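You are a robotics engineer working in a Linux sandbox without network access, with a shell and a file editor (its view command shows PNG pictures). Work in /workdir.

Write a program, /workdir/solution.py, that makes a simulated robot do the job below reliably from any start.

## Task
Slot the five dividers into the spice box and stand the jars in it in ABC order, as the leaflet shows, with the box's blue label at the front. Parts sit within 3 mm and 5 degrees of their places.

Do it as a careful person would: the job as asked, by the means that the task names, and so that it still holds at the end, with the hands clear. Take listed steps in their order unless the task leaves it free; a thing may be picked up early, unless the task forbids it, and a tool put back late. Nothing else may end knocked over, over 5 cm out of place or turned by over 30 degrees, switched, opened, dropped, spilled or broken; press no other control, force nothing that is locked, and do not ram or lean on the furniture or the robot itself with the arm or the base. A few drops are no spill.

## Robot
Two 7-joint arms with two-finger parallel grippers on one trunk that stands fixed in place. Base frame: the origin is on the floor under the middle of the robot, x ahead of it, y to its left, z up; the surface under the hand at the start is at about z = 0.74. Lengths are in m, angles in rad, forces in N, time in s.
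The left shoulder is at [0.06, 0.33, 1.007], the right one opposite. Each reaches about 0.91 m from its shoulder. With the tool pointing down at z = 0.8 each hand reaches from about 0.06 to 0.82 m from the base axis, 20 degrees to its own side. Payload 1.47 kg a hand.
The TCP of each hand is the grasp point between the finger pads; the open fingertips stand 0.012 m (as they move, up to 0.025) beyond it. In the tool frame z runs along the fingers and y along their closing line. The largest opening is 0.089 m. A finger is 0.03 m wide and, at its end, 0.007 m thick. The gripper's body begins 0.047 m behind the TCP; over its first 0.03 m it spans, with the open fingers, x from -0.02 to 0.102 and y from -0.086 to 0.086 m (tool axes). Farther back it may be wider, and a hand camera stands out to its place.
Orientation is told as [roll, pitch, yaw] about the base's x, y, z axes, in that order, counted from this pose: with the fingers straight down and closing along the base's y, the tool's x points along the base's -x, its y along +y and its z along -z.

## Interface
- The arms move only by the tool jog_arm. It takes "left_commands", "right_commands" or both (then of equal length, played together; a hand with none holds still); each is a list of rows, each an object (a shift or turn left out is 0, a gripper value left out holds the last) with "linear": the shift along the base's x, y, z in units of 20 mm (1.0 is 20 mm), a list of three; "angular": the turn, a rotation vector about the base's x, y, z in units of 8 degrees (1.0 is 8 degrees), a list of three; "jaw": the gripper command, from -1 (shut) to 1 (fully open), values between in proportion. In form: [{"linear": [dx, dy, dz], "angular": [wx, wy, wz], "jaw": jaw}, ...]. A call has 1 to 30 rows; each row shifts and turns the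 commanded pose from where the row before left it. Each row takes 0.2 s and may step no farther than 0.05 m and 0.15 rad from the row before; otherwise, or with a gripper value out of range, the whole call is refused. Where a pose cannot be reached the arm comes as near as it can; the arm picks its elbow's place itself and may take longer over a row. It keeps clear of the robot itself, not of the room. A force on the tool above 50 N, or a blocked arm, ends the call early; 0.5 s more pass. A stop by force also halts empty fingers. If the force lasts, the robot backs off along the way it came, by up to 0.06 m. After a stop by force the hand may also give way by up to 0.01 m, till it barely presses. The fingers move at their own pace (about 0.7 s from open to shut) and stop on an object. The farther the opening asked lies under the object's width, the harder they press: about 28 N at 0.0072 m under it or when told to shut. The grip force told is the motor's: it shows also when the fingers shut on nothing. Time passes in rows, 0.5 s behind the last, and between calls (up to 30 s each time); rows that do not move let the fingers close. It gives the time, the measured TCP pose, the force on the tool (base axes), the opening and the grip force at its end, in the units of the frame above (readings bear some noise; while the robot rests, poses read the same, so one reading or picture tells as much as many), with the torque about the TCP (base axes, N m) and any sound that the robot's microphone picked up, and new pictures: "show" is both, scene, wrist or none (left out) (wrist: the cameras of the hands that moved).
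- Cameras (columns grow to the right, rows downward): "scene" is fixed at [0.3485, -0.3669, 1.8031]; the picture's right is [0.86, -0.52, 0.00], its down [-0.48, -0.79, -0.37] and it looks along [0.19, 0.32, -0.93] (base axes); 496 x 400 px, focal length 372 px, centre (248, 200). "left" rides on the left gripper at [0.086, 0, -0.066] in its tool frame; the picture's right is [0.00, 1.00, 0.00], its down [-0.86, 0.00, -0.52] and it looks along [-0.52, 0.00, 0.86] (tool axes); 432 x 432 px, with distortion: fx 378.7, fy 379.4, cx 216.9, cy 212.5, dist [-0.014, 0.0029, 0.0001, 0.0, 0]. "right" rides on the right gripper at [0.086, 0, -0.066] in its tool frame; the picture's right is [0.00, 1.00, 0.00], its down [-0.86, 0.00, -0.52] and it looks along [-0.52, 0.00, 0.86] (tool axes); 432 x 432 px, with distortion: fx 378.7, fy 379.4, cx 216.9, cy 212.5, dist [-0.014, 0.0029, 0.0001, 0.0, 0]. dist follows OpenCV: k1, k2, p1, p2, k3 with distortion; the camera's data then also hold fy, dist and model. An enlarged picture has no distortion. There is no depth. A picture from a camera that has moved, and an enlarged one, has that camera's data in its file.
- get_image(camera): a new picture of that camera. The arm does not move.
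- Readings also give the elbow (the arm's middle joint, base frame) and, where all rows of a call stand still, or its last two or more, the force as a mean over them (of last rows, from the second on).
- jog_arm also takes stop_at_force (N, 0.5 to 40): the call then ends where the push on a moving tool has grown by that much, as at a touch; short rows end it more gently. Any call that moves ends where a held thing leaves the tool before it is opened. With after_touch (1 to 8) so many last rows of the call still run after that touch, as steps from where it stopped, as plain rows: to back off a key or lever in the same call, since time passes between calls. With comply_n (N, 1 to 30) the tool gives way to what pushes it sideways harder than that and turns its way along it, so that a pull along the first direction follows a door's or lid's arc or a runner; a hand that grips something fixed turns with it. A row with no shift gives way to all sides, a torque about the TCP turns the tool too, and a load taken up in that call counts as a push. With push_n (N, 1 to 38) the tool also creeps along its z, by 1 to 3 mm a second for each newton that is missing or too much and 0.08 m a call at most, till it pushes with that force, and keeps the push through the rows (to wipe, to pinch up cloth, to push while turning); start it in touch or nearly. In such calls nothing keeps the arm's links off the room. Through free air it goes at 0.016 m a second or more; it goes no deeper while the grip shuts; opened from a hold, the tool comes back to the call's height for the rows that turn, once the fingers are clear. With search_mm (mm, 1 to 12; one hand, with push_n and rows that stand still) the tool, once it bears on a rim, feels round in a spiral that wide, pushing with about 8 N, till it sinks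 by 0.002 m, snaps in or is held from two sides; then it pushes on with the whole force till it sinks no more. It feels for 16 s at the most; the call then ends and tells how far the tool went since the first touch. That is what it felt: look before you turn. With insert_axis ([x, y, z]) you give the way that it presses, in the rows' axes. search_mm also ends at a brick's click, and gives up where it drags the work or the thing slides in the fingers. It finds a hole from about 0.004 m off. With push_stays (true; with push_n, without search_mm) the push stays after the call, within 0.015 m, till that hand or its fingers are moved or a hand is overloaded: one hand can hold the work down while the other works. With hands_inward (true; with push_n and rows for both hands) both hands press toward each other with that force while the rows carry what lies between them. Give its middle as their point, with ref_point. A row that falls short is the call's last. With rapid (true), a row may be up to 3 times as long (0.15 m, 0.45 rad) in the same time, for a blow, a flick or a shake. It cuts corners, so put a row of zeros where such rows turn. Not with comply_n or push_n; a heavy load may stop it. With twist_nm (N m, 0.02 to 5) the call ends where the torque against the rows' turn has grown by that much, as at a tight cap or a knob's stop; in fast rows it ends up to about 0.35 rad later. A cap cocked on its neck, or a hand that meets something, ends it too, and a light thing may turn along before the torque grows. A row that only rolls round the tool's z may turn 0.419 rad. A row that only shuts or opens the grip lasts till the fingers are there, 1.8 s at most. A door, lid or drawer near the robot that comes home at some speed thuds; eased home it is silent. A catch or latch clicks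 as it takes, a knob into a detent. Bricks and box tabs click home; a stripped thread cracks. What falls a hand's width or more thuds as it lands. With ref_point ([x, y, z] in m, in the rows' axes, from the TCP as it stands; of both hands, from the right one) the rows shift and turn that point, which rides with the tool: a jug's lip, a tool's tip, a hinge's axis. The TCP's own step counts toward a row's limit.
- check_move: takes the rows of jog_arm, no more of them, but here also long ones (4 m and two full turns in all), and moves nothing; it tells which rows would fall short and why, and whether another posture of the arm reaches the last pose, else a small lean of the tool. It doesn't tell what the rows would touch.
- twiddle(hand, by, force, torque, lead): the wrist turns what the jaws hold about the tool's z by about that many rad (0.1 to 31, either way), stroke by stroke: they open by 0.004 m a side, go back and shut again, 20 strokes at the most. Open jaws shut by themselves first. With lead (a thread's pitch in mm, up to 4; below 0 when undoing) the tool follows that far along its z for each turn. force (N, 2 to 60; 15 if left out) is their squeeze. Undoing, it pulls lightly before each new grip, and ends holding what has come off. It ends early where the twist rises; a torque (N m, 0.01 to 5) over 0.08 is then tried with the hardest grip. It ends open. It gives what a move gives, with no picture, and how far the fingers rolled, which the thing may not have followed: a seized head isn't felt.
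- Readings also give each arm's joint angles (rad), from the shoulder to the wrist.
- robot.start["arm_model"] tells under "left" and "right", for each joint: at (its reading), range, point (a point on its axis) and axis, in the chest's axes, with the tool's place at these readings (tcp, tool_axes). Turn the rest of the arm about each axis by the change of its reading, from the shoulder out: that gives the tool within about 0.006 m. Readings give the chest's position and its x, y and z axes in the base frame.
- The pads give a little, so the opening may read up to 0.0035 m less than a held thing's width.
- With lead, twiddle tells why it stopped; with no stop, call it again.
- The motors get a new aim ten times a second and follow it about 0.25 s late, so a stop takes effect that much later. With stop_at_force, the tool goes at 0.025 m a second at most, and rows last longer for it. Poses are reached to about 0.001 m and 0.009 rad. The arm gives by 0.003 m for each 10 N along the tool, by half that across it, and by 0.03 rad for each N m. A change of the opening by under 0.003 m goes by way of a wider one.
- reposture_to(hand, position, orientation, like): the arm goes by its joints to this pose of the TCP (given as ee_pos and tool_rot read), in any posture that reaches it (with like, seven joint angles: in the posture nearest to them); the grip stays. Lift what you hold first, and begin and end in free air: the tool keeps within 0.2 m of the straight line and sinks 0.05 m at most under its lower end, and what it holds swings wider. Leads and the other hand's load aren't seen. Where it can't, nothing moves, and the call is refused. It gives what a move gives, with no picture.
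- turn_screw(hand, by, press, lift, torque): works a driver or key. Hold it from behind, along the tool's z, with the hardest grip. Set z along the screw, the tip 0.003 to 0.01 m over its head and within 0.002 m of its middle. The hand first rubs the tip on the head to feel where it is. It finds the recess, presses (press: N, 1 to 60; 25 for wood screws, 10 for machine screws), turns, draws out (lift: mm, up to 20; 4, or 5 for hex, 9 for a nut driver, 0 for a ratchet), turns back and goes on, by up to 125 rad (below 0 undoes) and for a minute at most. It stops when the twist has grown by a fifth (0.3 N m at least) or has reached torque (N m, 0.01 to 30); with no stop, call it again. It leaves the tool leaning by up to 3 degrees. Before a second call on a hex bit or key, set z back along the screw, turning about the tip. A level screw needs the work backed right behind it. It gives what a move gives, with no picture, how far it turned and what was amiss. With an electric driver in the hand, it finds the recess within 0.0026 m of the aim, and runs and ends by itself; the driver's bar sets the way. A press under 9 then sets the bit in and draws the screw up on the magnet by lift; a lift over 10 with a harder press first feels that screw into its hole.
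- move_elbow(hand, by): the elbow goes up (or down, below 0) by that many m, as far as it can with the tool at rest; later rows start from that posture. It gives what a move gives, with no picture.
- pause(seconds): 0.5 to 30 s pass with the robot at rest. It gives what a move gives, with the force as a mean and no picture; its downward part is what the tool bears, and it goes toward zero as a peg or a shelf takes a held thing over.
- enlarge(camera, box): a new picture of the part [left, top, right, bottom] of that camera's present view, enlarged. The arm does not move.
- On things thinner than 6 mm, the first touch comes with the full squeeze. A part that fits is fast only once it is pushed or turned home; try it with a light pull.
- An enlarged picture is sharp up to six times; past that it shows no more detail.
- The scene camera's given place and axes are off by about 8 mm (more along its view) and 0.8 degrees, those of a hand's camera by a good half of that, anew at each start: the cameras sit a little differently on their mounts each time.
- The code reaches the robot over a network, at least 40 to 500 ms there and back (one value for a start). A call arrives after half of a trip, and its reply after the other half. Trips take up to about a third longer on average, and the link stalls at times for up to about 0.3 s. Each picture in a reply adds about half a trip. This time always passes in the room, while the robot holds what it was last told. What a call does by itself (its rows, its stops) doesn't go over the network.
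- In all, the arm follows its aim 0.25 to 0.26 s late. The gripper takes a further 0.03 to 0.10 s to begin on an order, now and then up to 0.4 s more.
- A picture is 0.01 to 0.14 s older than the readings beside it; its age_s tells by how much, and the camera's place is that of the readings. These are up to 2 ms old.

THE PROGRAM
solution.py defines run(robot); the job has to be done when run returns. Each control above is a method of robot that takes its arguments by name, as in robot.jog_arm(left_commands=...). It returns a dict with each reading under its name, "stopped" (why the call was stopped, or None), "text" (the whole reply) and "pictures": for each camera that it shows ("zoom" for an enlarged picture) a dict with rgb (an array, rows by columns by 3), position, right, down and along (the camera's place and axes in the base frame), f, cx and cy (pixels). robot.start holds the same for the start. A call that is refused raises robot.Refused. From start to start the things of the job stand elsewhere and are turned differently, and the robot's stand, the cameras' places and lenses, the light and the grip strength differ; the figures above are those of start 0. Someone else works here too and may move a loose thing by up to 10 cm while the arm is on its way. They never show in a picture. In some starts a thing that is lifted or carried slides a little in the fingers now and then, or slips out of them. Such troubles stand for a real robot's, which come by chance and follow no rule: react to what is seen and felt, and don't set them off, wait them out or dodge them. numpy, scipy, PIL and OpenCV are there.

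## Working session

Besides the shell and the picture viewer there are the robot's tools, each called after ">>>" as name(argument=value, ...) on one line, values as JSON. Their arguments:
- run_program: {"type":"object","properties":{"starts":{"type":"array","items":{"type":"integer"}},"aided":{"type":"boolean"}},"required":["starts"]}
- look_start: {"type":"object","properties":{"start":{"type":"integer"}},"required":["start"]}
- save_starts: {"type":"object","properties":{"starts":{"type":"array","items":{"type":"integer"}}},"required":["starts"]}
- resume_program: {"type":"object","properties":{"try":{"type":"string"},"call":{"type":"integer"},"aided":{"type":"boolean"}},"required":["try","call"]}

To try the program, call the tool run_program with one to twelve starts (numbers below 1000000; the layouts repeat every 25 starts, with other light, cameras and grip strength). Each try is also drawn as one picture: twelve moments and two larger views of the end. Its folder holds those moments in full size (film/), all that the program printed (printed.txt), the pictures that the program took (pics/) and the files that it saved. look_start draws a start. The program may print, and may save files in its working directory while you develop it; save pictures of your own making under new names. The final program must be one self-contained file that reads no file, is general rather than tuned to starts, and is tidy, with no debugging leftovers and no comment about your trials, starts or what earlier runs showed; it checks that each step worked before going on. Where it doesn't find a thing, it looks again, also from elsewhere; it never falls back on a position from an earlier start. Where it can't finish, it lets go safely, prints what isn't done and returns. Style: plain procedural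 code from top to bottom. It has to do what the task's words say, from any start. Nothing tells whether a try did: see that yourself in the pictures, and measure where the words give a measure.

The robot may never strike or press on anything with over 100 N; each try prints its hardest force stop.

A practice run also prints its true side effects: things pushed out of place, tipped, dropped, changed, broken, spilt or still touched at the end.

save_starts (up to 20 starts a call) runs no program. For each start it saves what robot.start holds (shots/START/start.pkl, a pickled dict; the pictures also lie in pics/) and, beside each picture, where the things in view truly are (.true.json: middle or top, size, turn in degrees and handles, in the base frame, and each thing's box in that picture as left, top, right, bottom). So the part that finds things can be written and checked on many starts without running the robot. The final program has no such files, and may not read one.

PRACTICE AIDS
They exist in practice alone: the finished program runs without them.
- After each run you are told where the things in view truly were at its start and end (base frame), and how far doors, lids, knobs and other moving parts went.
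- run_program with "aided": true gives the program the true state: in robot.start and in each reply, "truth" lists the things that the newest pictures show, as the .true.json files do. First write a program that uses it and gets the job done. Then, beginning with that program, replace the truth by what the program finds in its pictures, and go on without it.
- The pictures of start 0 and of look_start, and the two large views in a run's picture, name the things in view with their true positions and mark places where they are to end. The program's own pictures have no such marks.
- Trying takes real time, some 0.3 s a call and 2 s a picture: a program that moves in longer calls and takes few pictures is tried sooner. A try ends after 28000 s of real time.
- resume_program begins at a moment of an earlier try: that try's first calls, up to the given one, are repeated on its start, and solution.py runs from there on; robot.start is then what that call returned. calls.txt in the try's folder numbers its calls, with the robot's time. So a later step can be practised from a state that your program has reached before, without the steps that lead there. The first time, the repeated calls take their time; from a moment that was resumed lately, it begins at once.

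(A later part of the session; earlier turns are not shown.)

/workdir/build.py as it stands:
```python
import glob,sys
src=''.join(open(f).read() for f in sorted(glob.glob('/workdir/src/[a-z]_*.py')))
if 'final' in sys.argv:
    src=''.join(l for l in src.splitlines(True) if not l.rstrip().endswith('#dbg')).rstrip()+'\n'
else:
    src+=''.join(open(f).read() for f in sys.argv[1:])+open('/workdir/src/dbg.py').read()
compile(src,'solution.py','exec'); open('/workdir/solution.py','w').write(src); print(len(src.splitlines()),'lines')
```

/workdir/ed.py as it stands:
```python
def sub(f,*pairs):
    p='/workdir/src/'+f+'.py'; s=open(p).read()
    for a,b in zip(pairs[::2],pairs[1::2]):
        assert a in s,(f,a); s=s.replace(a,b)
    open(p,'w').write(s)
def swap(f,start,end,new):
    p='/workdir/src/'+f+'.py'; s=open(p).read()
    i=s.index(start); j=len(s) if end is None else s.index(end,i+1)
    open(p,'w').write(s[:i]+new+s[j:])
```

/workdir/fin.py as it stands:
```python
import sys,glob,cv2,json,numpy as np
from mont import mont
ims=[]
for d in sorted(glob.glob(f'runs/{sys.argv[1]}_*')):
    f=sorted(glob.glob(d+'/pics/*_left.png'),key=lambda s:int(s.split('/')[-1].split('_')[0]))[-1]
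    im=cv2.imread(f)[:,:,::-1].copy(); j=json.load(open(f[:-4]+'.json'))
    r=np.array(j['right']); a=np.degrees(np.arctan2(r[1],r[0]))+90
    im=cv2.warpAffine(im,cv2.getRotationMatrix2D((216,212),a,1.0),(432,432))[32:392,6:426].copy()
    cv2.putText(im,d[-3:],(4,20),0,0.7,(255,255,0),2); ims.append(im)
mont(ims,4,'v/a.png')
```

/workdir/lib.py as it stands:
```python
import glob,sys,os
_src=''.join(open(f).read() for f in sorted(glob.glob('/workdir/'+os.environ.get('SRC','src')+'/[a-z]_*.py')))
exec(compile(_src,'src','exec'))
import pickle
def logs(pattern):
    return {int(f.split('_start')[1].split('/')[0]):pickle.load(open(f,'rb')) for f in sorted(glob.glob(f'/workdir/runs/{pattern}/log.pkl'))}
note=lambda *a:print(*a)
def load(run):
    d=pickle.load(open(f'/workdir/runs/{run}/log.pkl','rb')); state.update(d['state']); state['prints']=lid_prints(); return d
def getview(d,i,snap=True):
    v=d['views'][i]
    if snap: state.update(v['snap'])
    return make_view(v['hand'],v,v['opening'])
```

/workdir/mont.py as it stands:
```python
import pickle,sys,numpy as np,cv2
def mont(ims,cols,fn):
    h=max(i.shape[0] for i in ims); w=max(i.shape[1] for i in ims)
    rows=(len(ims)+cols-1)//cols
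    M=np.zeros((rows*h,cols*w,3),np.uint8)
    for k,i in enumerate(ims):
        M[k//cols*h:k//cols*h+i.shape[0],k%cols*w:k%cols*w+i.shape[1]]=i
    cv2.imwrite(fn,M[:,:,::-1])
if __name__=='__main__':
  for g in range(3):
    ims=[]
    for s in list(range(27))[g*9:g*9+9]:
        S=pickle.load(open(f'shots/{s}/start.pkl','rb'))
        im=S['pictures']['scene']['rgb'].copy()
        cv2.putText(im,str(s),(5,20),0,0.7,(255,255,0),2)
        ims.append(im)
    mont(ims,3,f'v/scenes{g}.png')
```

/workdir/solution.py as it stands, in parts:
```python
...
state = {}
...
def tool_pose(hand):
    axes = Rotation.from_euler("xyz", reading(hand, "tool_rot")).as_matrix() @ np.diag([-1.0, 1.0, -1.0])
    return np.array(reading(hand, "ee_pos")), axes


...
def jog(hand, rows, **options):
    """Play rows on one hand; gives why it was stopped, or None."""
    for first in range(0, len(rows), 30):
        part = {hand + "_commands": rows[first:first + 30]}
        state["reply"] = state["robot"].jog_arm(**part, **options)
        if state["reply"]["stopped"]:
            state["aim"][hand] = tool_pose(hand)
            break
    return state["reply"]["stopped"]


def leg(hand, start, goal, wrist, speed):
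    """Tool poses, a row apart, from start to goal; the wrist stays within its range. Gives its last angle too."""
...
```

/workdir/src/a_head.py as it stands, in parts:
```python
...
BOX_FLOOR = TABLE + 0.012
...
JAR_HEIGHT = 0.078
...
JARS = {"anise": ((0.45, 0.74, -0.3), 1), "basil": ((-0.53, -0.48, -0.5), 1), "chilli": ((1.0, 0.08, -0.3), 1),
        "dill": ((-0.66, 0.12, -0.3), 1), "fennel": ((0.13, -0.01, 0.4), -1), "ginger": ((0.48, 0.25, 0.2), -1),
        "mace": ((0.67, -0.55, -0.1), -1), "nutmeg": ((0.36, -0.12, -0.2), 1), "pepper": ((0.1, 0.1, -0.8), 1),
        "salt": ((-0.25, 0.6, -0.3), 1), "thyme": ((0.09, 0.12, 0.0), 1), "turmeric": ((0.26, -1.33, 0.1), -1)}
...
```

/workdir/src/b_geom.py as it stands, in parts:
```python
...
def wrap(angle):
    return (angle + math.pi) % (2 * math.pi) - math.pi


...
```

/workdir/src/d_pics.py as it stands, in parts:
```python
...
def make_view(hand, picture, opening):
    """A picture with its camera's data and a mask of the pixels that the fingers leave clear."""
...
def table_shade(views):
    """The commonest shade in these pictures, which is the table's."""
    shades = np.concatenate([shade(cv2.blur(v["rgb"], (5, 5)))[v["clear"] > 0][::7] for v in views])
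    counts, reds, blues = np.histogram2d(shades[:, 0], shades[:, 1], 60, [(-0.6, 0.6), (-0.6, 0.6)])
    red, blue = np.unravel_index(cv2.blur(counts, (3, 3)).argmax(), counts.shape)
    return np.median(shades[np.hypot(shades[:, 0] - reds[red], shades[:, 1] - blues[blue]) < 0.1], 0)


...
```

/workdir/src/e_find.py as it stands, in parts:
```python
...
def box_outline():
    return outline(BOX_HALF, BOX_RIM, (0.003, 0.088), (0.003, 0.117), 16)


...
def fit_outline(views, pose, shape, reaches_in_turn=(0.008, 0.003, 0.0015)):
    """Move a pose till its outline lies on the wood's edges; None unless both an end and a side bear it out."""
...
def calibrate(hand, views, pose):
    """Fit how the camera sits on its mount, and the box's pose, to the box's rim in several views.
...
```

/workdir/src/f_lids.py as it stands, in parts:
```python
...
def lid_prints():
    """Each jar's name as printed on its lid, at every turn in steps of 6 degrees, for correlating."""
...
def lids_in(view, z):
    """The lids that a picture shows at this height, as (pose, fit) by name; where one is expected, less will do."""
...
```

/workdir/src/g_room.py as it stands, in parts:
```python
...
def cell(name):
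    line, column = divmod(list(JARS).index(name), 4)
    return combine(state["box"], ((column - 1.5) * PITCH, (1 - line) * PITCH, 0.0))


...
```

```bash
cd /workdir && cat > e4.py <<'EOF'
from ed import *
sub('c_move','''            state["aim"][hand] = tool_pose(hand)
            break
    return state["reply"]["stopped"]
''','''            state["aim"][hand] = tool_pose(hand)
            if "left the tool" in state["reply"]["stopped"]:
                print(f"A part has slipped out of the {hand} hand.")
            break
    return state["reply"]["stopped"]
''')
EOF
PYTHONPATH=/workdir python e4.py && python build.py final && awk 'length>120' solution.py; grep -n "dbg\|note(\|keep(\|LOG\|truth" solution.py; grep -n "def jog" -A12 solution.py; cp solution.py final_041.py; rm -rf src_bak_041; cp -r src src_bak_041
```

```text
1867 lines
247:def jog(hand, rows, **options):
248-    """Play rows on one hand; gives why it was stopped, or None."""
249-    for first in range(0, len(rows), 30):
250-        part = {hand + "_commands": rows[first:first + 30]}
251-        state["reply"] = state["robot"].jog_arm(**part, **options)
252-        if state["reply"]["stopped"]:
253-            state["aim"][hand] = tool_pose(hand)
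254-            if "left the tool" in state["reply"]["stopped"]:
255-                print(f"A part has slipped out of the {hand} hand.")
256-            break
257-    return state["reply"]["stopped"]
258-
259-
```

>>> run_program(starts=[544,545,546,547,548,549,550,551,552,553,554,555])

```text
start 544: the program ran to its end; ended at 1167 s after 523 calls; force stops 0; side effects: none; picture: runs/041_start544/film.png
truly, at the start (base frame, m): spice box middle [0.588, -0.167, 0.766], turned -88.0 degrees; long divider middle [0.553, -0.448, 0.766], turned -60.0 degrees; long divider middle [0.484, -0.488, 0.766], turned -60.0 degrees; short divider middle [0.449, -0.508, 0.766], turned -60.0 degrees; short divider middle [0.518, -0.468, 0.766], turned -60.0 degrees; short divider middle [0.588, -0.428, 0.766], turned -60.0 degrees; anise jar middle [0.63, 0.193, 0.779], turned -108.0 degrees; basil jar middle [0.823, 0.055, 0.779], turned 97.0 degrees; chilli jar middle [0.454, 0.214, 0.779], turned -84.0 degrees; dill jar middle [0.637, 0.02, 0.779], turned -100.0 degrees; fennel jar middle [0.841, 0.243, 0.779], turned -50.0 degrees; ginger jar middle [0.437, -0.043, 0.779], turned -66.0 degrees; mace jar middle [0.599, 0.308, 0.779], turned -100.0 degrees; nutmeg jar middle [0.438, 0.113, 0.779], turned -109.0 degrees; pepper jar middle [0.742, 0.029, 0.779], turned -125.0 degrees; salt jar middle [0.654, 0.098, 0.779], turned -124.0 degrees
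truly, at the end (base frame, m): spice box middle [0.442, -0.091, 0.766], turned -91.0 degrees; long divider middle [0.413, -0.091, 0.772], turned 89.0 degrees; long divider middle [0.471, -0.091, 0.772], turned 89.0 degrees; short divider middle [0.442, -0.033, 0.772], turned 0.0 degrees; short divider middle [0.442, -0.091, 0.772], turned -1.0 degrees; short divider middle [0.442, -0.149, 0.772], turned -1.0 degrees; anise jar middle [0.501, -0.005, 0.791], turned -90.0 degrees; basil jar middle [0.5, -0.062, 0.791], turned -91.0 degrees; chilli jar middle [0.5, -0.121, 0.791], turned -91.0 degrees; dill jar middle [0.499, -0.178, 0.791], turned -90.0 degrees; fennel jar middle [0.443, -0.004, 0.791], turned -90.0 degrees; ginger jar middle [0.442, -0.062, 0.791], turned -90.0 degrees; mace jar middle [0.442, -0.12, 0.791], turned -90.0 degrees; nutmeg jar middle [0.442, -0.178, 0.791], turned -91.0 degrees; pepper jar middle [0.385, -0.003, 0.791], turned -91.0 degrees; salt jar middle [0.385, -0.062, 0.791], turned -91.0 degrees
A part has slipped out of the left hand.
A part has slipped out of the left hand.

start 545: the program ran to its end; ended at 1037 s after 499 calls; force stops 0; side effects: none; picture: runs/041_start545/film.png
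truly, at the start (base frame, m): spice box middle [0.582, -0.004, 0.766], turned 178.0 degrees; long divider middle [0.664, -0.272, 0.766], turned -111.0 degrees; long divider middle [0.59, -0.243, 0.766], turned -111.0 degrees; short divider middle [0.553, -0.228, 0.766], turned -111.0 degrees; short divider middle [0.627, -0.257, 0.766], turned -111.0 degrees; short divider middle [0.702, -0.287, 0.766], turned -111.0 degrees; anise jar middle [0.643, 0.389, 0.779], turned -77.0 degrees; basil jar middle [0.799, 0.248, 0.779], turned -101.0 degrees; chilli jar middle [0.44, 0.351, 0.779], turned -127.0 degrees; dill jar middle [0.5, 0.159, 0.779], turned -78.0 degrees; fennel jar middle [0.706, 0.488, 0.779], turned -109.0 degrees; ginger jar middle [0.557, 0.239, 0.779], turned -86.0 degrees; mace jar middle [0.627, 0.492, 0.779], turned -126.0 degrees; nutmeg jar middle [0.453, 0.28, 0.779], turned -94.0 degrees; pepper jar middle [0.699, 0.179, 0.779], turned -96.0 degrees; salt jar middle [0.691, 0.275, 0.779], turned -105.0 degrees
truly, at the end (base frame, m): spice box middle [0.444, -0.052, 0.766], turned -91.0 degrees; long divider middle [0.415, -0.051, 0.772], turned -91.0 degrees; long divider middle [0.473, -0.052, 0.772], turned -91.0 degrees; short divider middle [0.445, 0.006, 0.772], turned 179.0 degrees; short divider middle [0.443, -0.051, 0.772], turned 179.0 degrees; short divider middle [0.442, -0.109, 0.772], turned 179.0 degrees; anise jar middle [0.505, 0.034, 0.791], turned -91.0 degrees; basil jar middle [0.504, -0.024, 0.791], turned -91.0 degrees; chilli jar middle [0.502, -0.082, 0.791], turned -92.0 degrees; dill jar middle [0.501, -0.14, 0.791], turned -91.0 degrees; fennel jar middle [0.445, 0.036, 0.791], turned -90.0 degrees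; ginger jar middle [0.446, -0.023, 0.791], turned -91.0 degrees; mace jar middle [0.443, -0.08, 0.791], turned -90.0 degrees; nutmeg jar middle [0.442, -0.139, 0.791], turned -91.0 degrees; pepper jar middle [0.388, 0.037, 0.791], turned -92.0 degrees; salt jar middle [0.386, -0.021, 0.791], turned -91.0 degrees
A part has slipped out of the left hand.
A part has slipped out of the left hand.

start 546: the program ran to its end; ended at 1274 s after 540 calls; force stops 0; side effects: none; picture: runs/041_start546/film.png
truly, at the start (base frame, m): spice box middle [0.64, 0.042, 0.766], turned -91.0 degrees; long divider middle [0.59, -0.212, 0.766], turned -65.0 degrees; long divider middle [0.517, -0.245, 0.766], turned -65.0 degrees; short divider middle [0.481, -0.262, 0.766], turned -65.0 degrees; short divider middle [0.553, -0.228, 0.766], turned -65.0 degrees; short divider middle [0.626, -0.195, 0.766], turned -65.0 degrees; anise jar middle [0.7, 0.386, 0.779], turned -103.0 degrees; basil jar middle [0.763, 0.289, 0.779], turned -91.0 degrees; chilli jar middle [0.609, 0.509, 0.779], turned -105.0 degrees; dill jar middle [0.683, 0.217, 0.779], turned -103.0 degrees; fennel jar middle [0.863, 0.379, 0.779], turned -35.0 degrees; ginger jar middle [0.488, 0.147, 0.779], turned -74.0 degrees; mace jar middle [0.764, 0.46, 0.779], turned -106.0 degrees; nutmeg jar middle [0.61, 0.409, 0.779], turned -109.0 degrees; pepper jar middle [0.753, 0.22, 0.779], turned -117.0 degrees; salt jar middle [0.692, 0.305, 0.779], turned -128.0 degrees
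truly, at the end (base frame, m): spice box middle [0.487, 0.055, 0.766], turned -90.0 degrees; long divider middle [0.458, 0.055, 0.772], turned 90.0 degrees; long divider middle [0.516, 0.056, 0.772], turned 90.0 degrees; short divider middle [0.487, 0.113, 0.772], turned 0.0 degrees; short divider middle [0.487, 0.056, 0.772], turned 0.0 degrees; short divider middle [0.487, -0.002, 0.772], turned 0.0 degrees; anise jar middle [0.544, 0.142, 0.791], turned -90.0 degrees; basil jar middle [0.544, 0.085, 0.791], turned -90.0 degrees; chilli jar middle [0.544, 0.026, 0.791], turned -89.0 degrees; dill jar middle [0.545, -0.032, 0.791], turned -89.0 degrees; fennel jar middle [0.486, 0.141, 0.791], turned -90.0 degrees; ginger jar middle [0.486, 0.084, 0.791], turned -91.0 degrees; mace jar middle [0.487, 0.026, 0.791], turned -90.0 degrees; nutmeg jar middle [0.486, -0.031, 0.791], turned -90.0 degrees; pepper jar middle [0.428, 0.143, 0.791], turned -90.0 degrees; salt jar middle [0.429, 0.085, 0.791], turned -91.0 degrees
A part has slipped out of the right hand.

start 547: the program ran to its end; ended at 944 s after 449 calls; force stops 0; side effects: none; picture: runs/041_start547/film.png
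truly, at the start (base frame, m): spice box middle [0.599, -0.077, 0.766], turned -19.0 degrees; long divider middle [0.659, -0.413, 0.766], turned -115.0 degrees; long divider middle [0.586, -0.38, 0.766], turned -115.0 degrees; short divider middle [0.55, -0.363, 0.766], turned -115.0 degrees; short divider middle [0.623, -0.396, 0.766], turned -115.0 degrees; short divider middle [0.695, -0.43, 0.766], turned -115.0 degrees; anise jar middle [0.634, 0.278, 0.779], turned -97.0 degrees; basil jar middle [0.781, 0.204, 0.779], turned -98.0 degrees; chilli jar middle [0.488, 0.346, 0.779], turned -92.0 degrees; dill jar middle [0.62, 0.11, 0.779], turned -108.0 degrees; fennel jar middle [0.84, 0.328, 0.779], turned -40.0 degrees; ginger jar middle [0.514, 0.131, 0.779], turned -77.0 degrees; mace jar middle [0.634, 0.369, 0.779], turned -55.0 degrees; nutmeg jar middle [0.565, 0.298, 0.779], turned -85.0 degrees; pepper jar middle [0.697, 0.139, 0.779], turned 117.0 degrees; salt jar middle [0.697, 0.215, 0.779], turned -87.0 degrees
truly, at the end (base frame, m): spice box middle [0.473, -0.062, 0.766], turned -90.0 degrees; long divider middle [0.444, -0.063, 0.772], turned -89.0 degrees; long divider middle [0.502, -0.062, 0.772], turned -90.0 degrees; short divider middle [0.473, -0.004, 0.772], turned -180.0 degrees; short divider middle [0.473, -0.062, 0.772], turned -180.0 degrees; short divider middle [0.474, -0.121, 0.772], turned -180.0 degrees; anise jar middle [0.531, 0.024, 0.791], turned -90.0 degrees; basil jar middle [0.531, -0.033, 0.791], turned -90.0 degrees; chilli jar middle [0.532, -0.091, 0.791], turned -90.0 degrees; dill jar middle [0.532, -0.149, 0.791], turned -89.0 degrees; fennel jar middle [0.473, 0.024, 0.791], turned -89.0 degrees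; ginger jar middle [0.473, -0.033, 0.791], turned -89.0 degrees; mace jar middle [0.473, -0.091, 0.791], turned -88.0 degrees; nutmeg jar middle [0.474, -0.15, 0.791], turned -90.0 degrees; pepper jar middle [0.414, 0.024, 0.791], turned -90.0 degrees; salt jar middle [0.416, -0.034, 0.791], turned -90.0 degrees

start 548: the program ran to its end; ended at 1344 s after 576 calls; force stops 0; side effects: none; picture: runs/041_start548/film.png
truly, at the start (base frame, m): spice box middle [0.633, -0.125, 0.766], turned -82.0 degrees; long divider middle [0.583, -0.422, 0.766], turned -97.0 degrees; long divider middle [0.504, -0.412, 0.766], turned -97.0 degrees; short divider middle [0.464, -0.407, 0.766], turned -97.0 degrees; short divider middle [0.543, -0.417, 0.766], turned -97.0 degrees; short divider middle [0.623, -0.428, 0.766], turned -97.0 degrees; anise jar middle [0.645, 0.239, 0.779], turned -99.0 degrees; basil jar middle [0.785, 0.141, 0.779], turned -100.0 degrees; chilli jar middle [0.483, 0.272, 0.779], turned -140.0 degrees; dill jar middle [0.617, 0.076, 0.779], turned -93.0 degrees; fennel jar middle [0.726, 0.294, 0.779], turned -86.0 degrees; ginger jar middle [0.512, 0.079, 0.779], turned -109.0 degrees; mace jar middle [0.649, 0.305, 0.779], turned -82.0 degrees; nutmeg jar middle [0.464, 0.181, 0.779], turned -98.0 degrees; pepper jar middle [0.708, 0.088, 0.779], turned -113.0 degrees; salt jar middle [0.617, 0.155, 0.779], turned -104.0 degrees
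truly, at the end (base frame, m): spice box middle [0.455, -0.083, 0.766], turned -90.0 degrees; long divider middle [0.426, -0.083, 0.772], turned 90.0 degrees; long divider middle [0.484, -0.084, 0.772], turned 90.0 degrees; short divider middle [0.455, -0.025, 0.772], turned 0.0 degrees; short divider middle [0.455, -0.083, 0.772], turned 0.0 degrees; short divider middle [0.456, -0.142, 0.772], turned 180.0 degrees; anise jar middle [0.514, 0.004, 0.791], turned -90.0 degrees; basil jar middle [0.513, -0.055, 0.791], turned -90.0 degrees; chilli jar middle [0.513, -0.112, 0.791], turned -90.0 degrees; dill jar middle [0.513, -0.17, 0.791], turned -90.0 degrees; fennel jar middle [0.456, 0.003, 0.791], turned -91.0 degrees; ginger jar middle [0.455, -0.054, 0.791], turned -91.0 degrees; mace jar middle [0.454, -0.113, 0.791], turned -90.0 degrees; nutmeg jar middle [0.454, -0.17, 0.791], turned -90.0 degrees; pepper jar middle [0.397, 0.005, 0.791], turned -90.0 degrees; salt jar middle [0.397, -0.055, 0.791], turned -91.0 degrees
A part has slipped out of the right hand.

start 549: the program ran to its end; ended at 1168 s after 490 calls; force stops 0; side effects: none; picture: runs/041_start549/film.png
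truly, at the start (base frame, m): spice box middle [0.587, -0.127, 0.766], turned -94.0 degrees; long divider middle [0.631, -0.437, 0.766], turned -92.0 degrees; long divider middle [0.551, -0.434, 0.766], turned -92.0 degrees; short divider middle [0.511, -0.432, 0.766], turned -92.0 degrees; short divider middle [0.591, -0.435, 0.766], turned -92.0 degrees; short divider middle [0.671, -0.438, 0.766], turned -92.0 degrees; anise jar middle [0.64, 0.219, 0.779], turned -85.0 degrees; basil jar middle [0.794, 0.091, 0.779], turned -122.0 degrees; chilli jar middle [0.426, 0.211, 0.779], turned -143.0 degrees; dill jar middle [0.614, 0.078, 0.779], turned -98.0 degrees; fennel jar middle [0.839, 0.188, 0.779], turned -32.0 degrees; ginger jar middle [0.433, -0.001, 0.779], turned 155.0 degrees; mace jar middle [0.626, 0.374, 0.779], turned 66.0 degrees; nutmeg jar middle [0.53, 0.272, 0.779], turned -135.0 degrees; pepper jar middle [0.762, -0.001, 0.779], turned -96.0 degrees; salt jar middle [0.706, 0.13, 0.779], turned -92.0 degrees
truly, at the end (base frame, m): spice box middle [0.472, -0.066, 0.766], turned -91.0 degrees; long divider middle [0.443, -0.066, 0.772], turned 89.0 degrees; long divider middle [0.5, -0.067, 0.772], turned 89.0 degrees; short divider middle [0.472, -0.008, 0.772], turned -1.0 degrees; short divider middle [0.472, -0.066, 0.772], turned -1.0 degrees; short divider middle [0.47, -0.124, 0.772], turned -1.0 degrees; anise jar middle [0.53, 0.021, 0.791], turned -91.0 degrees; basil jar middle [0.531, -0.038, 0.791], turned -91.0 degrees; chilli jar middle [0.53, -0.096, 0.791], turned -91.0 degrees; dill jar middle [0.528, -0.153, 0.791], turned -91.0 degrees; fennel jar middle [0.473, 0.021, 0.791], turned -91.0 degrees; ginger jar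 middle [0.472, -0.037, 0.791], turned -91.0 degrees; mace jar middle [0.472, -0.095, 0.791], turned -90.0 degrees; nutmeg jar middle [0.471, -0.152, 0.791], turned -91.0 degrees; pepper jar middle [0.416, 0.022, 0.791], turned -91.0 degrees; salt jar middle [0.414, -0.036, 0.791], turned -90.0 degrees

start 550: the program ran to its end; ended at 955 s after 495 calls; force stops 0; side effects: none; picture: runs/041_start550/film.png
truly, at the start (base frame, m): spice box middle [0.623, -0.129, 0.766], turned 153.0 degrees; long divider middle [0.605, -0.427, 0.766], turned -102.0 degrees; long divider middle [0.527, -0.411, 0.766], turned -102.0 degrees; short divider middle [0.488, -0.403, 0.766], turned -102.0 degrees; short divider middle [0.566, -0.419, 0.766], turned -102.0 degrees; short divider middle [0.644, -0.435, 0.766], turned -102.0 degrees; anise jar middle [0.639, 0.228, 0.779], turned -104.0 degrees; basil jar middle [0.808, 0.104, 0.779], turned -105.0 degrees; chilli jar middle [0.545, 0.303, 0.779], turned -87.0 degrees; dill jar middle [0.632, 0.078, 0.779], turned -93.0 degrees; fennel jar middle [0.757, 0.314, 0.779], turned -69.0 degrees; ginger jar middle [0.534, 0.057, 0.779], turned 175.0 degrees; mace jar middle [0.66, 0.309, 0.779], turned -73.0 degrees; nutmeg jar middle [0.43, 0.13, 0.779], turned -109.0 degrees; pepper jar middle [0.73, 0.102, 0.779], turned -79.0 degrees; salt jar middle [0.619, 0.152, 0.779], turned -121.0 degrees
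truly, at the end (base frame, m): spice box middle [0.424, -0.11, 0.766], turned -90.0 degrees; long divider middle [0.395, -0.11, 0.772], turned -90.0 degrees; long divider middle [0.453, -0.109, 0.772], turned -90.0 degrees; short divider middle [0.424, -0.052, 0.772], turned 180.0 degrees; short divider middle [0.425, -0.11, 0.772], turned -180.0 degrees; short divider middle [0.424, -0.167, 0.772], turned -180.0 degrees; anise jar middle [0.484, -0.023, 0.791], turned -90.0 degrees; basil jar middle [0.483, -0.081, 0.791], turned -89.0 degrees; chilli jar middle [0.482, -0.138, 0.791], turned -90.0 degrees; dill jar middle [0.483, -0.196, 0.791], turned -89.0 degrees; fennel jar middle [0.426, -0.023, 0.791], turned -90.0 degrees; ginger jar middle [0.426, -0.081, 0.791], turned -90.0 degrees; mace jar middle [0.424, -0.139, 0.791], turned -90.0 degrees; nutmeg jar middle [0.424, -0.197, 0.791], turned -90.0 degrees; pepper jar middle [0.367, -0.023, 0.791], turned -90.0 degrees; salt jar middle [0.366, -0.081, 0.791], turned -90.0 degrees

start 551: the program ran to its end; ended at 916 s after 433 calls; force stops 0; side effects: none; picture: runs/041_start551/film.png
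truly, at the start (base frame, m): spice box middle [0.62, -0.105, 0.766], turned -88.0 degrees; long divider middle [0.537, -0.399, 0.766], turned -118.0 degrees; long divider middle [0.466, -0.362, 0.766], turned -118.0 degrees; short divider middle [0.431, -0.343, 0.766], turned -118.0 degrees; short divider middle [0.502, -0.381, 0.766], turned -118.0 degrees; short divider middle [0.573, -0.418, 0.766], turned -118.0 degrees; anise jar middle [0.641, 0.243, 0.779], turned 81.0 degrees; basil jar middle [0.759, 0.152, 0.779], turned -36.0 degrees; chilli jar middle [0.481, 0.292, 0.779], turned -140.0 degrees; dill jar middle [0.644, 0.067, 0.779], turned -110.0 degrees; fennel jar middle [0.816, 0.263, 0.779], turned -60.0 degrees; ginger jar middle [0.457, 0.026, 0.779], turned -82.0 degrees; mace jar middle [0.603, 0.355, 0.779], turned -87.0 degrees; nutmeg jar middle [0.474, 0.182, 0.779], turned -65.0 degrees; pepper jar middle [0.712, 0.074, 0.779], turned -104.0 degrees; salt jar middle [0.57, 0.078, 0.779], turned -96.0 degrees
truly, at the end (base frame, m): spice box middle [0.455, -0.08, 0.766], turned -90.0 degrees; long divider middle [0.426, -0.08, 0.772], turned -90.0 degrees; long divider middle [0.484, -0.08, 0.772], turned -90.0 degrees; short divider middle [0.455, -0.022, 0.772], turned -180.0 degrees; short divider middle [0.455, -0.08, 0.772], turned -180.0 degrees; short divider middle [0.454, -0.138, 0.772], turned -180.0 degrees; anise jar middle [0.512, 0.006, 0.791], turned -90.0 degrees; basil jar middle [0.512, -0.051, 0.791], turned -90.0 degrees; chilli jar middle [0.513, -0.109, 0.791], turned -90.0 degrees; dill jar middle [0.513, -0.167, 0.791], turned -90.0 degrees; fennel jar middle [0.453, 0.005, 0.791], turned -89.0 degrees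; ginger jar middle [0.454, -0.052, 0.791], turned -89.0 degrees; mace jar middle [0.454, -0.11, 0.791], turned -89.0 degrees; nutmeg jar middle [0.455, -0.168, 0.791], turned -90.0 degrees; pepper jar middle [0.395, 0.005, 0.791], turned -90.0 degrees; salt jar middle [0.396, -0.052, 0.791], turned -89.0 degrees

start 552: the program ran to its end; ended at 1048 s after 479 calls; force stops 0; side effects: none; picture: runs/041_start552/film.png
truly, at the start (base frame, m): spice box middle [0.691, -0.124, 0.766], turned -84.0 degrees; long divider middle [0.684, -0.441, 0.766], turned -113.0 degrees; long divider middle [0.611, -0.409, 0.766], turned -113.0 degrees; short divider middle [0.574, -0.393, 0.766], turned -113.0 degrees; short divider middle [0.648, -0.425, 0.766], turned -113.0 degrees; short divider middle [0.721, -0.456, 0.766], turned -113.0 degrees; anise jar middle [0.682, 0.242, 0.779], turned -91.0 degrees; basil jar middle [0.803, 0.158, 0.779], turned -99.0 degrees; chilli jar middle [0.61, 0.325, 0.779], turned 47.0 degrees; dill jar middle [0.684, 0.073, 0.779], turned -103.0 degrees; fennel jar middle [0.843, 0.222, 0.779], turned -90.0 degrees; ginger jar middle [0.534, 0.086, 0.779], turned -84.0 degrees; mace jar middle [0.756, 0.315, 0.779], turned -111.0 degrees; nutmeg jar middle [0.614, 0.234, 0.779], turned -122.0 degrees; pepper jar middle [0.791, 0.082, 0.779], turned -134.0 degrees; salt jar middle [0.608, 0.082, 0.779], turned -96.0 degrees
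truly, at the end (base frame, m): spice box middle [0.454, -0.079, 0.766], turned -90.0 degrees; long divider middle [0.425, -0.079, 0.772], turned -90.0 degrees; long divider middle [0.483, -0.079, 0.772], turned -90.0 degrees; short divider middle [0.454, -0.02, 0.772], turned 180.0 degrees; short divider middle [0.453, -0.079, 0.772], turned 180.0 degrees; short divider middle [0.453, -0.136, 0.772], turned 180.0 degrees; anise jar middle [0.513, 0.007, 0.791], turned -89.0 degrees; basil jar middle [0.512, -0.051, 0.791], turned -90.0 degrees; chilli jar middle [0.511, -0.108, 0.791], turned -91.0 degrees; dill jar middle [0.512, -0.167, 0.791], turned -90.0 degrees; fennel jar middle [0.455, 0.008, 0.791], turned -90.0 degrees; ginger jar middle [0.453, -0.05, 0.791], turned -90.0 degrees; mace jar middle [0.453, -0.108, 0.791], turned -90.0 degrees; nutmeg jar middle [0.453, -0.165, 0.791], turned -90.0 degrees; pepper jar middle [0.397, 0.009, 0.791], turned -92.0 degrees; salt jar middle [0.396, -0.049, 0.791], turned -91.0 degrees

start 553: the program ran to its end; ended at 922 s after 371 calls; force stops 0; side effects: none; picture: runs/041_start553/film.png
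truly, at the start (base frame, m): spice box middle [0.574, -0.117, 0.766], turned -97.0 degrees; long divider middle [0.694, -0.405, 0.766], turned -102.0 degrees; long divider middle [0.615, -0.389, 0.766], turned -102.0 degrees; short divider middle [0.576, -0.381, 0.766], turned -102.0 degrees; short divider middle [0.654, -0.397, 0.766], turned -102.0 degrees; short divider middle [0.733, -0.413, 0.766], turned -102.0 degrees; anise jar middle [0.645, 0.241, 0.779], turned -79.0 degrees; basil jar middle [0.73, 0.144, 0.779], turned -118.0 degrees; chilli jar middle [0.431, 0.227, 0.779], turned -76.0 degrees; dill jar middle [0.632, 0.072, 0.779], turned -75.0 degrees; fennel jar middle [0.849, 0.226, 0.779], turned -98.0 degrees; ginger jar middle [0.52, 0.082, 0.779], turned -116.0 degrees; mace jar middle [0.558, 0.328, 0.779], turned -80.0 degrees; nutmeg jar middle [0.568, 0.225, 0.779], turned -120.0 degrees; pepper jar middle [0.768, 0.025, 0.779], turned -102.0 degrees; salt jar middle [0.635, 0.151, 0.779], turned -114.0 degrees
truly, at the end (base frame, m): spice box middle [0.457, -0.082, 0.766], turned -91.0 degrees; long divider middle [0.428, -0.082, 0.772], turned -91.0 degrees; long divider middle [0.486, -0.083, 0.772], turned -91.0 degrees; short divider middle [0.457, -0.025, 0.772], turned 179.0 degrees; short divider middle [0.456, -0.082, 0.772], turned 179.0 degrees; short divider middle [0.457, -0.14, 0.772], turned 179.0 degrees; anise jar middle [0.516, 0.004, 0.791], turned -90.0 degrees; basil jar middle [0.515, -0.053, 0.791], turned -90.0 degrees; chilli jar middle [0.514, -0.112, 0.791], turned -91.0 degrees; dill jar middle [0.513, -0.17, 0.791], turned -90.0 degrees; fennel jar middle [0.458, 0.005, 0.791], turned -91.0 degrees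; ginger jar middle [0.457, -0.054, 0.791], turned -91.0 degrees; mace jar middle [0.457, -0.112, 0.791], turned -91.0 degrees; nutmeg jar middle [0.455, -0.169, 0.791], turned -91.0 degrees; pepper jar middle [0.399, 0.005, 0.791], turned -91.0 degrees; salt jar middle [0.399, -0.053, 0.791], turned -91.0 degrees
A part has slipped out of the left hand.

start 554: the program ran to its end; ended at 1146 s after 560 calls; force stops 0; side effects: none; picture: runs/041_start554/film.png
truly, at the start (base frame, m): spice box middle [0.692, -0.115, 0.766], turned -96.0 degrees; long divider middle [0.641, -0.4, 0.766], turned -85.0 degrees; long divider middle [0.561, -0.407, 0.766], turned -85.0 degrees; short divider middle [0.521, -0.41, 0.766], turned -85.0 degrees; short divider middle [0.601, -0.404, 0.766], turned -85.0 degrees; short divider middle [0.681, -0.397, 0.766], turned -85.0 degrees; anise jar middle [0.744, 0.231, 0.779], turned -92.0 degrees; basil jar middle [0.876, 0.16, 0.779], turned -126.0 degrees; chilli jar middle [0.582, 0.269, 0.779], turned -96.0 degrees; dill jar middle [0.731, 0.07, 0.779], turned -105.0 degrees; fennel jar middle [0.83, 0.341, 0.779], turned -56.0 degrees; ginger jar middle [0.623, 0.067, 0.779], turned -97.0 degrees; mace jar middle [0.721, 0.342, 0.779], turned -58.0 degrees; nutmeg jar middle [0.664, 0.222, 0.779], turned -99.0 degrees; pepper jar middle [0.876, -0.04, 0.779], turned 173.0 degrees; salt jar middle [0.735, 0.146, 0.779], turned -133.0 degrees
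truly, at the end (base frame, m): spice box middle [0.455, -0.08, 0.766], turned -91.0 degrees; long divider middle [0.426, -0.079, 0.772], turned 89.0 degrees; long divider middle [0.484, -0.08, 0.772], turned 89.0 degrees; short divider middle [0.456, -0.022, 0.772], turned -1.0 degrees; short divider middle [0.455, -0.079, 0.772], turned -1.0 degrees; short divider middle [0.455, -0.138, 0.772], turned -1.0 degrees; anise jar middle [0.513, 0.007, 0.791], turned -90.0 degrees; basil jar middle [0.513, -0.051, 0.791], turned -92.0 degrees; chilli jar middle [0.512, -0.109, 0.791], turned -91.0 degrees; dill jar middle [0.511, -0.167, 0.791], turned -90.0 degrees; fennel jar middle [0.454, 0.008, 0.791], turned -91.0 degrees; ginger jar middle [0.455, -0.051, 0.791], turned -91.0 degrees; mace jar middle [0.454, -0.109, 0.791], turned -90.0 degrees; nutmeg jar middle [0.454, -0.167, 0.791], turned -91.0 degrees; pepper jar middle [0.397, 0.008, 0.791], turned -90.0 degrees; salt jar middle [0.396, -0.05, 0.791], turned -90.0 degrees
A part has slipped out of the left hand.

start 555: the program ran to its end; ended at 996 s after 434 calls; force stops 0; side effects: none; picture: runs/041_start555/film.png
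truly, at the start (base frame, m): spice box middle [0.622, -0.063, 0.766], turned -85.0 degrees; long divider middle [0.599, -0.349, 0.766], turned -68.0 degrees; long divider middle [0.525, -0.379, 0.766], turned -68.0 degrees; short divider middle [0.488, -0.394, 0.766], turned -68.0 degrees; short divider middle [0.562, -0.364, 0.766], turned -68.0 degrees; short divider middle [0.637, -0.334, 0.766], turned -68.0 degrees; anise jar middle [0.685, 0.283, 0.779], turned -91.0 degrees; basil jar middle [0.761, 0.21, 0.779], turned -92.0 degrees; chilli jar middle [0.553, 0.409, 0.779], turned -179.0 degrees; dill jar middle [0.69, 0.12, 0.779], turned -108.0 degrees; fennel jar middle [0.872, 0.356, 0.779], turned -44.0 degrees; ginger jar middle [0.537, 0.124, 0.779], turned -90.0 degrees; mace jar middle [0.708, 0.405, 0.779], turned -64.0 degrees; nutmeg jar middle [0.606, 0.306, 0.779], turned -93.0 degrees; pepper jar middle [0.763, 0.126, 0.779], turned 67.0 degrees; salt jar middle [0.68, 0.214, 0.779], turned -135.0 degrees
truly, at the end (base frame, m): spice box middle [0.501, -0.036, 0.766], turned -90.0 degrees; long divider middle [0.472, -0.036, 0.772], turned 90.0 degrees; long divider middle [0.53, -0.036, 0.772], turned 90.0 degrees; short divider middle [0.501, 0.022, 0.772], turned 0.0 degrees; short divider middle [0.501, -0.036, 0.772], turned 0.0 degrees; short divider middle [0.501, -0.094, 0.772], turned 0.0 degrees; anise jar middle [0.558, 0.05, 0.791], turned -90.0 degrees; basil jar middle [0.559, -0.008, 0.791], turned -90.0 degrees; chilli jar middle [0.558, -0.065, 0.791], turned -90.0 degrees; dill jar middle [0.558, -0.124, 0.791], turned -90.0 degrees; fennel jar middle [0.502, 0.051, 0.791], turned -91.0 degrees; ginger jar middle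 [0.501, -0.007, 0.791], turned -90.0 degrees; mace jar middle [0.501, -0.065, 0.791], turned -89.0 degrees; nutmeg jar middle [0.5, -0.123, 0.791], turned -90.0 degrees; pepper jar middle [0.442, 0.051, 0.791], turned -90.0 degrees; salt jar middle [0.442, -0.007, 0.791], turned -91.0 degrees
```

```bash
cd /workdir && cmp solution.py final_041.py && cmp solution.py runs/041_start555/solution.py && echo same && for d in runs/041_*; do echo $d "$(tr '\n' ' ' < $d/printed.txt)"; done
cat > chk.py <<'EOF'
import numpy as np
# box x,y,yaw; long,long,short,short,short; anise..salt (true end positions as reported, mm)
T={544:(442,-91,-91,[413,-91,471,-91,442,-33,442,-91,442,-149,501,-5,500,-62,500,-121,499,-178,443,-4,442,-62,442,-120,442,-178,385,-3,385,-62]),
545:(444,-52,-91,[415,-51,473,-52,445,6,443,-51,442,-109,505,34,504,-24,502,-82,501,-140,445,36,446,-23,443,-80,442,-139,388,37,386,-21]),
546:(487,55,-90,[458,55,516,56,487,113,487,56,487,-2,544,142,544,85,544,26,545,-32,486,141,486,84,487,26,486,-31,428,143,429,85]),
547:(473,-62,-90,[444,-63,502,-62,473,-4,473,-62,474,-121,531,24,531,-33,532,-91,532,-149,473,24,473,-33,473,-91,474,-150,414,24,416,-34]),
548:(455,-83,-90,[426,-83,484,-84,455,-25,455,-83,456,-142,514,4,513,-55,513,-112,513,-170,456,3,455,-54,454,-113,454,-170,397,5,397,-55]),
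549:(472,-66,-91,[443,-66,500,-67,472,-8,472,-66,470,-124,530,21,531,-38,530,-96,528,-153,473,21,472,-37,472,-95,471,-152,416,22,414,-36]),
550:(424,-110,-90,[395,-110,453,-109,424,-52,425,-110,424,-167,484,-23,483,-81,482,-138,483,-196,426,-23,426,-81,424,-139,424,-197,367,-23,366,-81]),
551:(455,-80,-90,[426,-80,484,-80,455,-22,455,-80,454,-138,512,6,512,-51,513,-109,513,-167,453,5,454,-52,454,-110,455,-168,395,5,396,-52]),
552:(454,-79,-90,[425,-79,483,-79,454,-20,453,-79,453,-136,513,7,512,-51,511,-108,512,-167,455,8,453,-50,453,-108,453,-165,397,9,396,-49]),
553:(457,-82,-91,[428,-82,486,-83,457,-25,456,-82,457,-140,516,4,515,-53,514,-112,513,-170,458,5,457,-54,457,-112,455,-169,399,5,399,-53]),
554:(455,-80,-91,[426,-79,484,-80,456,-22,455,-79,455,-138,513,7,513,-51,512,-109,511,-167,454,8,455,-51,454,-109,454,-167,397,8,396,-50]),
555:(501,-36,-90,[472,-36,530,-36,501,22,501,-36,501,-94,558,50,559,-8,558,-65,558,-124,502,51,501,-7,501,-65,500,-123,442,51,442,-7])}
want=np.array([-29j,29j,-58,0,58]+[(k%4-1.5)*58+1j*(1-k//4)*58 for k in range(10)])
for s,(x,y,a,p) in T.items():
    z=(np.array(p[::2])-x+1j*(np.array(p[1::2])-y))*np.exp(-1j*np.radians(a)); e=abs(z-want)
    print(s,'dividers',e[:5].max().round(1),'jars',e[5:].max().round(1))
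EOF
python chk.py; python fin.py 041
```

```text
same
runs/041_start544 A part has slipped out of the left hand. A part has slipped out of the left hand. 
runs/041_start545 A part has slipped out of the left hand. A part has slipped out of the left hand. 
runs/041_start546 A part has slipped out of the right hand. 
runs/041_start547 
runs/041_start548 A part has slipped out of the right hand. 
runs/041_start549 
runs/041_start550 
runs/041_start551 
runs/041_start552 
runs/041_start553 A part has slipped out of the left hand. 
runs/041_start554 A part has slipped out of the left hand. 
runs/041_start555 
544 dividers 1.0 jars 1.5
545 dividers 1.4 jars 1.5
546 dividers 1.0 jars 1.4
547 dividers 1.4 jars 1.4
548 dividers 1.4 jars 1.4
549 dividers 1.1 jars 1.8
550 dividers 1.0 jars 2.0
551 dividers 1.0 jars 2.8
552 dividers 1.4 jars 1.4
553 dividers 1.4 jars 1.8
554 dividers 1.0 jars 2.7
555 dividers 0.0 jars 1.4
```

View /workdir/v/a.png

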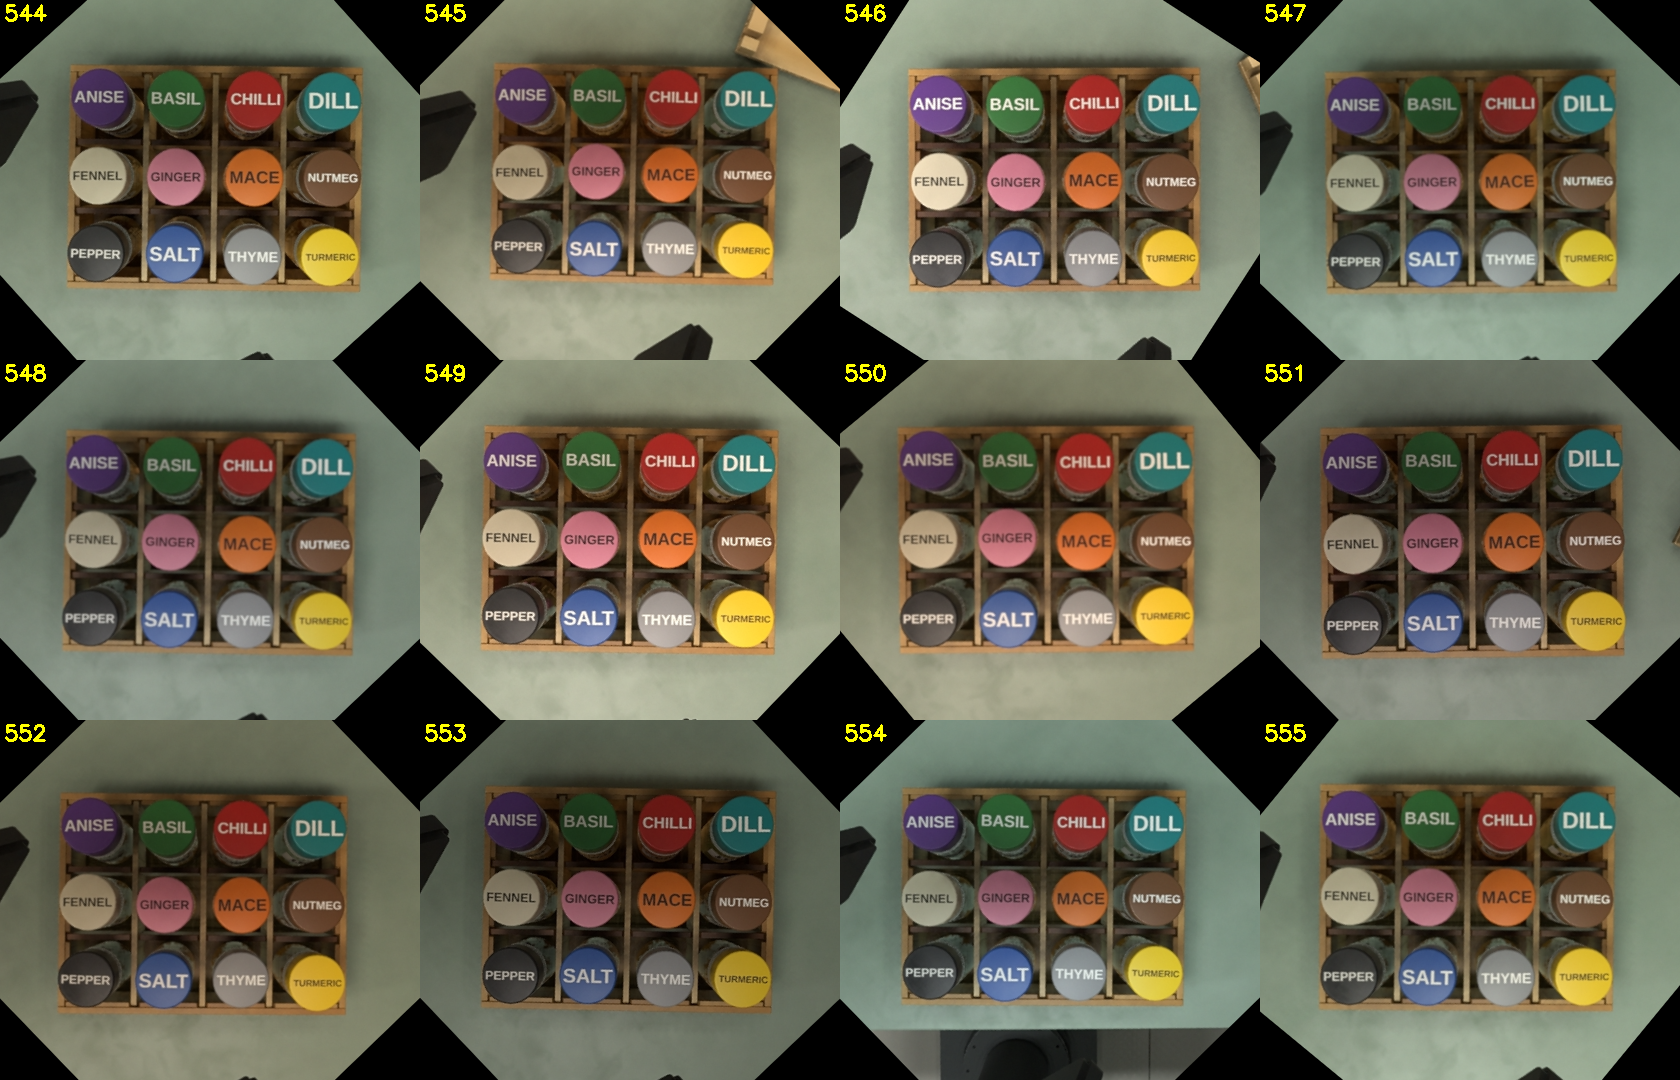

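```bash
cd /workdir && cat > meas.py <<'EOF'
from lib import *
import json
from chk import T
from multiprocessing import Pool
cv2.setNumThreads(1)
START={544:(.588,-.167,-88),545:(.582,-.004,178),546:(.64,.042,-91),547:(.599,-.077,-19),548:(.633,-.125,-82),549:(.587,-.127,-94),550:(.623,-.129,153),551:(.62,-.105,-88),552:(.691,-.124,-84),553:(.574,-.117,-97),554:(.692,-.115,-96),555:(.622,-.063,-85)}
def one(s):
    fs=sorted(glob.glob(f'runs/041_start{s}/pics/*_left.png'),key=lambda f:int(f.split('/')[-1].split('_')[0]))
    def view(f):
        j=json.load(open(f[:-4]+'.json')); j['rgb']=cv2.imread(f)[:,:,::-1].copy(); return make_view('left',j,0.089)
    state.clear(); state.update({'mount':{'left':np.zeros(7)},'table shade':{},'jars':{},'prints':lid_prints()})
    V=[view(f) for f in fs[1:10]]; state['table shade']['left']=table_shade(V[:3])
    x,y,a=START[s]; _,ag=calibrate('left',V,np.array([x,y,math.radians(a)]))
    v=view(fs[-1]); x,y,a,_=T[s]; state['box']=box=fit_outline([v],np.array([x/1000,y/1000,math.radians(a)]),box_outline())
    state['jars']={n:cell(n) for n in JARS}
    L=lids_in(v,BOX_FLOOR+JAR_HEIGHT); e={n:1000*np.linalg.norm((p-cell(n))[:2]) for n,(p,_) in L.items()}
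    ang=max(abs(math.degrees(wrap(p[2]-box[2]))) for p,_ in L.values()); w=max(e,key=e.get)
    return f"{s} agree {ag:.2f} box {1000*box[0]:.1f} {1000*box[1]:.1f} {math.degrees(box[2]):.2f} lids {len(L)} worst {w} {e[w]:.1f} mm, thyme {e['thyme']:.1f} turmeric {e['turmeric']:.1f}, turn {ang:.1f} deg"
if __name__=='__main__': print('\n'.join(Pool(2).map(one,sorted(T))))
EOF
python meas.py | grep agree
python - <<'EOF'
import glob,cv2
from mont import mont
mont([cv2.resize(cv2.imread(sorted(glob.glob(d+'/film/*'))[-1])[:,:,::-1],(480,300),interpolation=cv2.INTER_AREA) for d in sorted(glob.glob('runs/041_*'))],4,'v/a.png')
EOF
```

```text
544 agree 1.00 box 441.5 -90.7 -90.49 lids 12 worst turmeric 1.1 mm, thyme 0.4 turmeric 1.1, turn 0.6 deg
545 agree 1.00 box 444.5 -51.6 -91.36 lids 12 worst basil 1.2 mm, thyme 0.7 turmeric 0.5, turn 1.1 deg
546 agree 1.00 box 486.5 54.9 -89.78 lids 12 worst nutmeg 1.7 mm, thyme 0.5 turmeric 0.8, turn 0.7 deg
547 agree 1.00 box 473.5 -62.3 -89.61 lids 12 worst pepper 1.1 mm, thyme 0.2 turmeric 0.7, turn 0.7 deg
548 agree 1.00 box 454.7 -83.4 -90.26 lids 12 worst mace 1.2 mm, thyme 0.8 turmeric 0.3, turn 0.6 deg
549 agree 1.00 box 471.8 -66.1 -90.86 lids 12 worst mace 1.3 mm, thyme 0.7 turmeric 1.2, turn 0.8 deg
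550 agree 1.00 box 424.2 -109.4 -89.93 lids 12 worst ginger 2.0 mm, thyme 0.7 turmeric 1.4, turn 0.5 deg
551 agree 1.00 box 454.3 -81.2 -89.48 lids 12 worst fennel 1.8 mm, thyme 0.7 turmeric 0.7, turn 0.6 deg
552 agree 1.00 box 453.4 -78.3 -90.37 lids 12 worst thyme 1.1 mm, thyme 1.1 turmeric 1.1, turn 1.0 deg
553 agree 1.00 box 456.2 -82.1 -90.77 lids 12 worst basil 1.9 mm, thyme 0.5 turmeric 0.3, turn 0.7 deg
554 agree 1.00 box 454.4 -79.5 -90.48 lids 12 worst salt 1.5 mm, thyme 0.8 turmeric 0.6, turn 1.6 deg
555 agree 1.00 box 500.4 -36.3 -90.23 lids 12 worst anise 1.5 mm, thyme 0.3 turmeric 0.3, turn 0.6 deg
```

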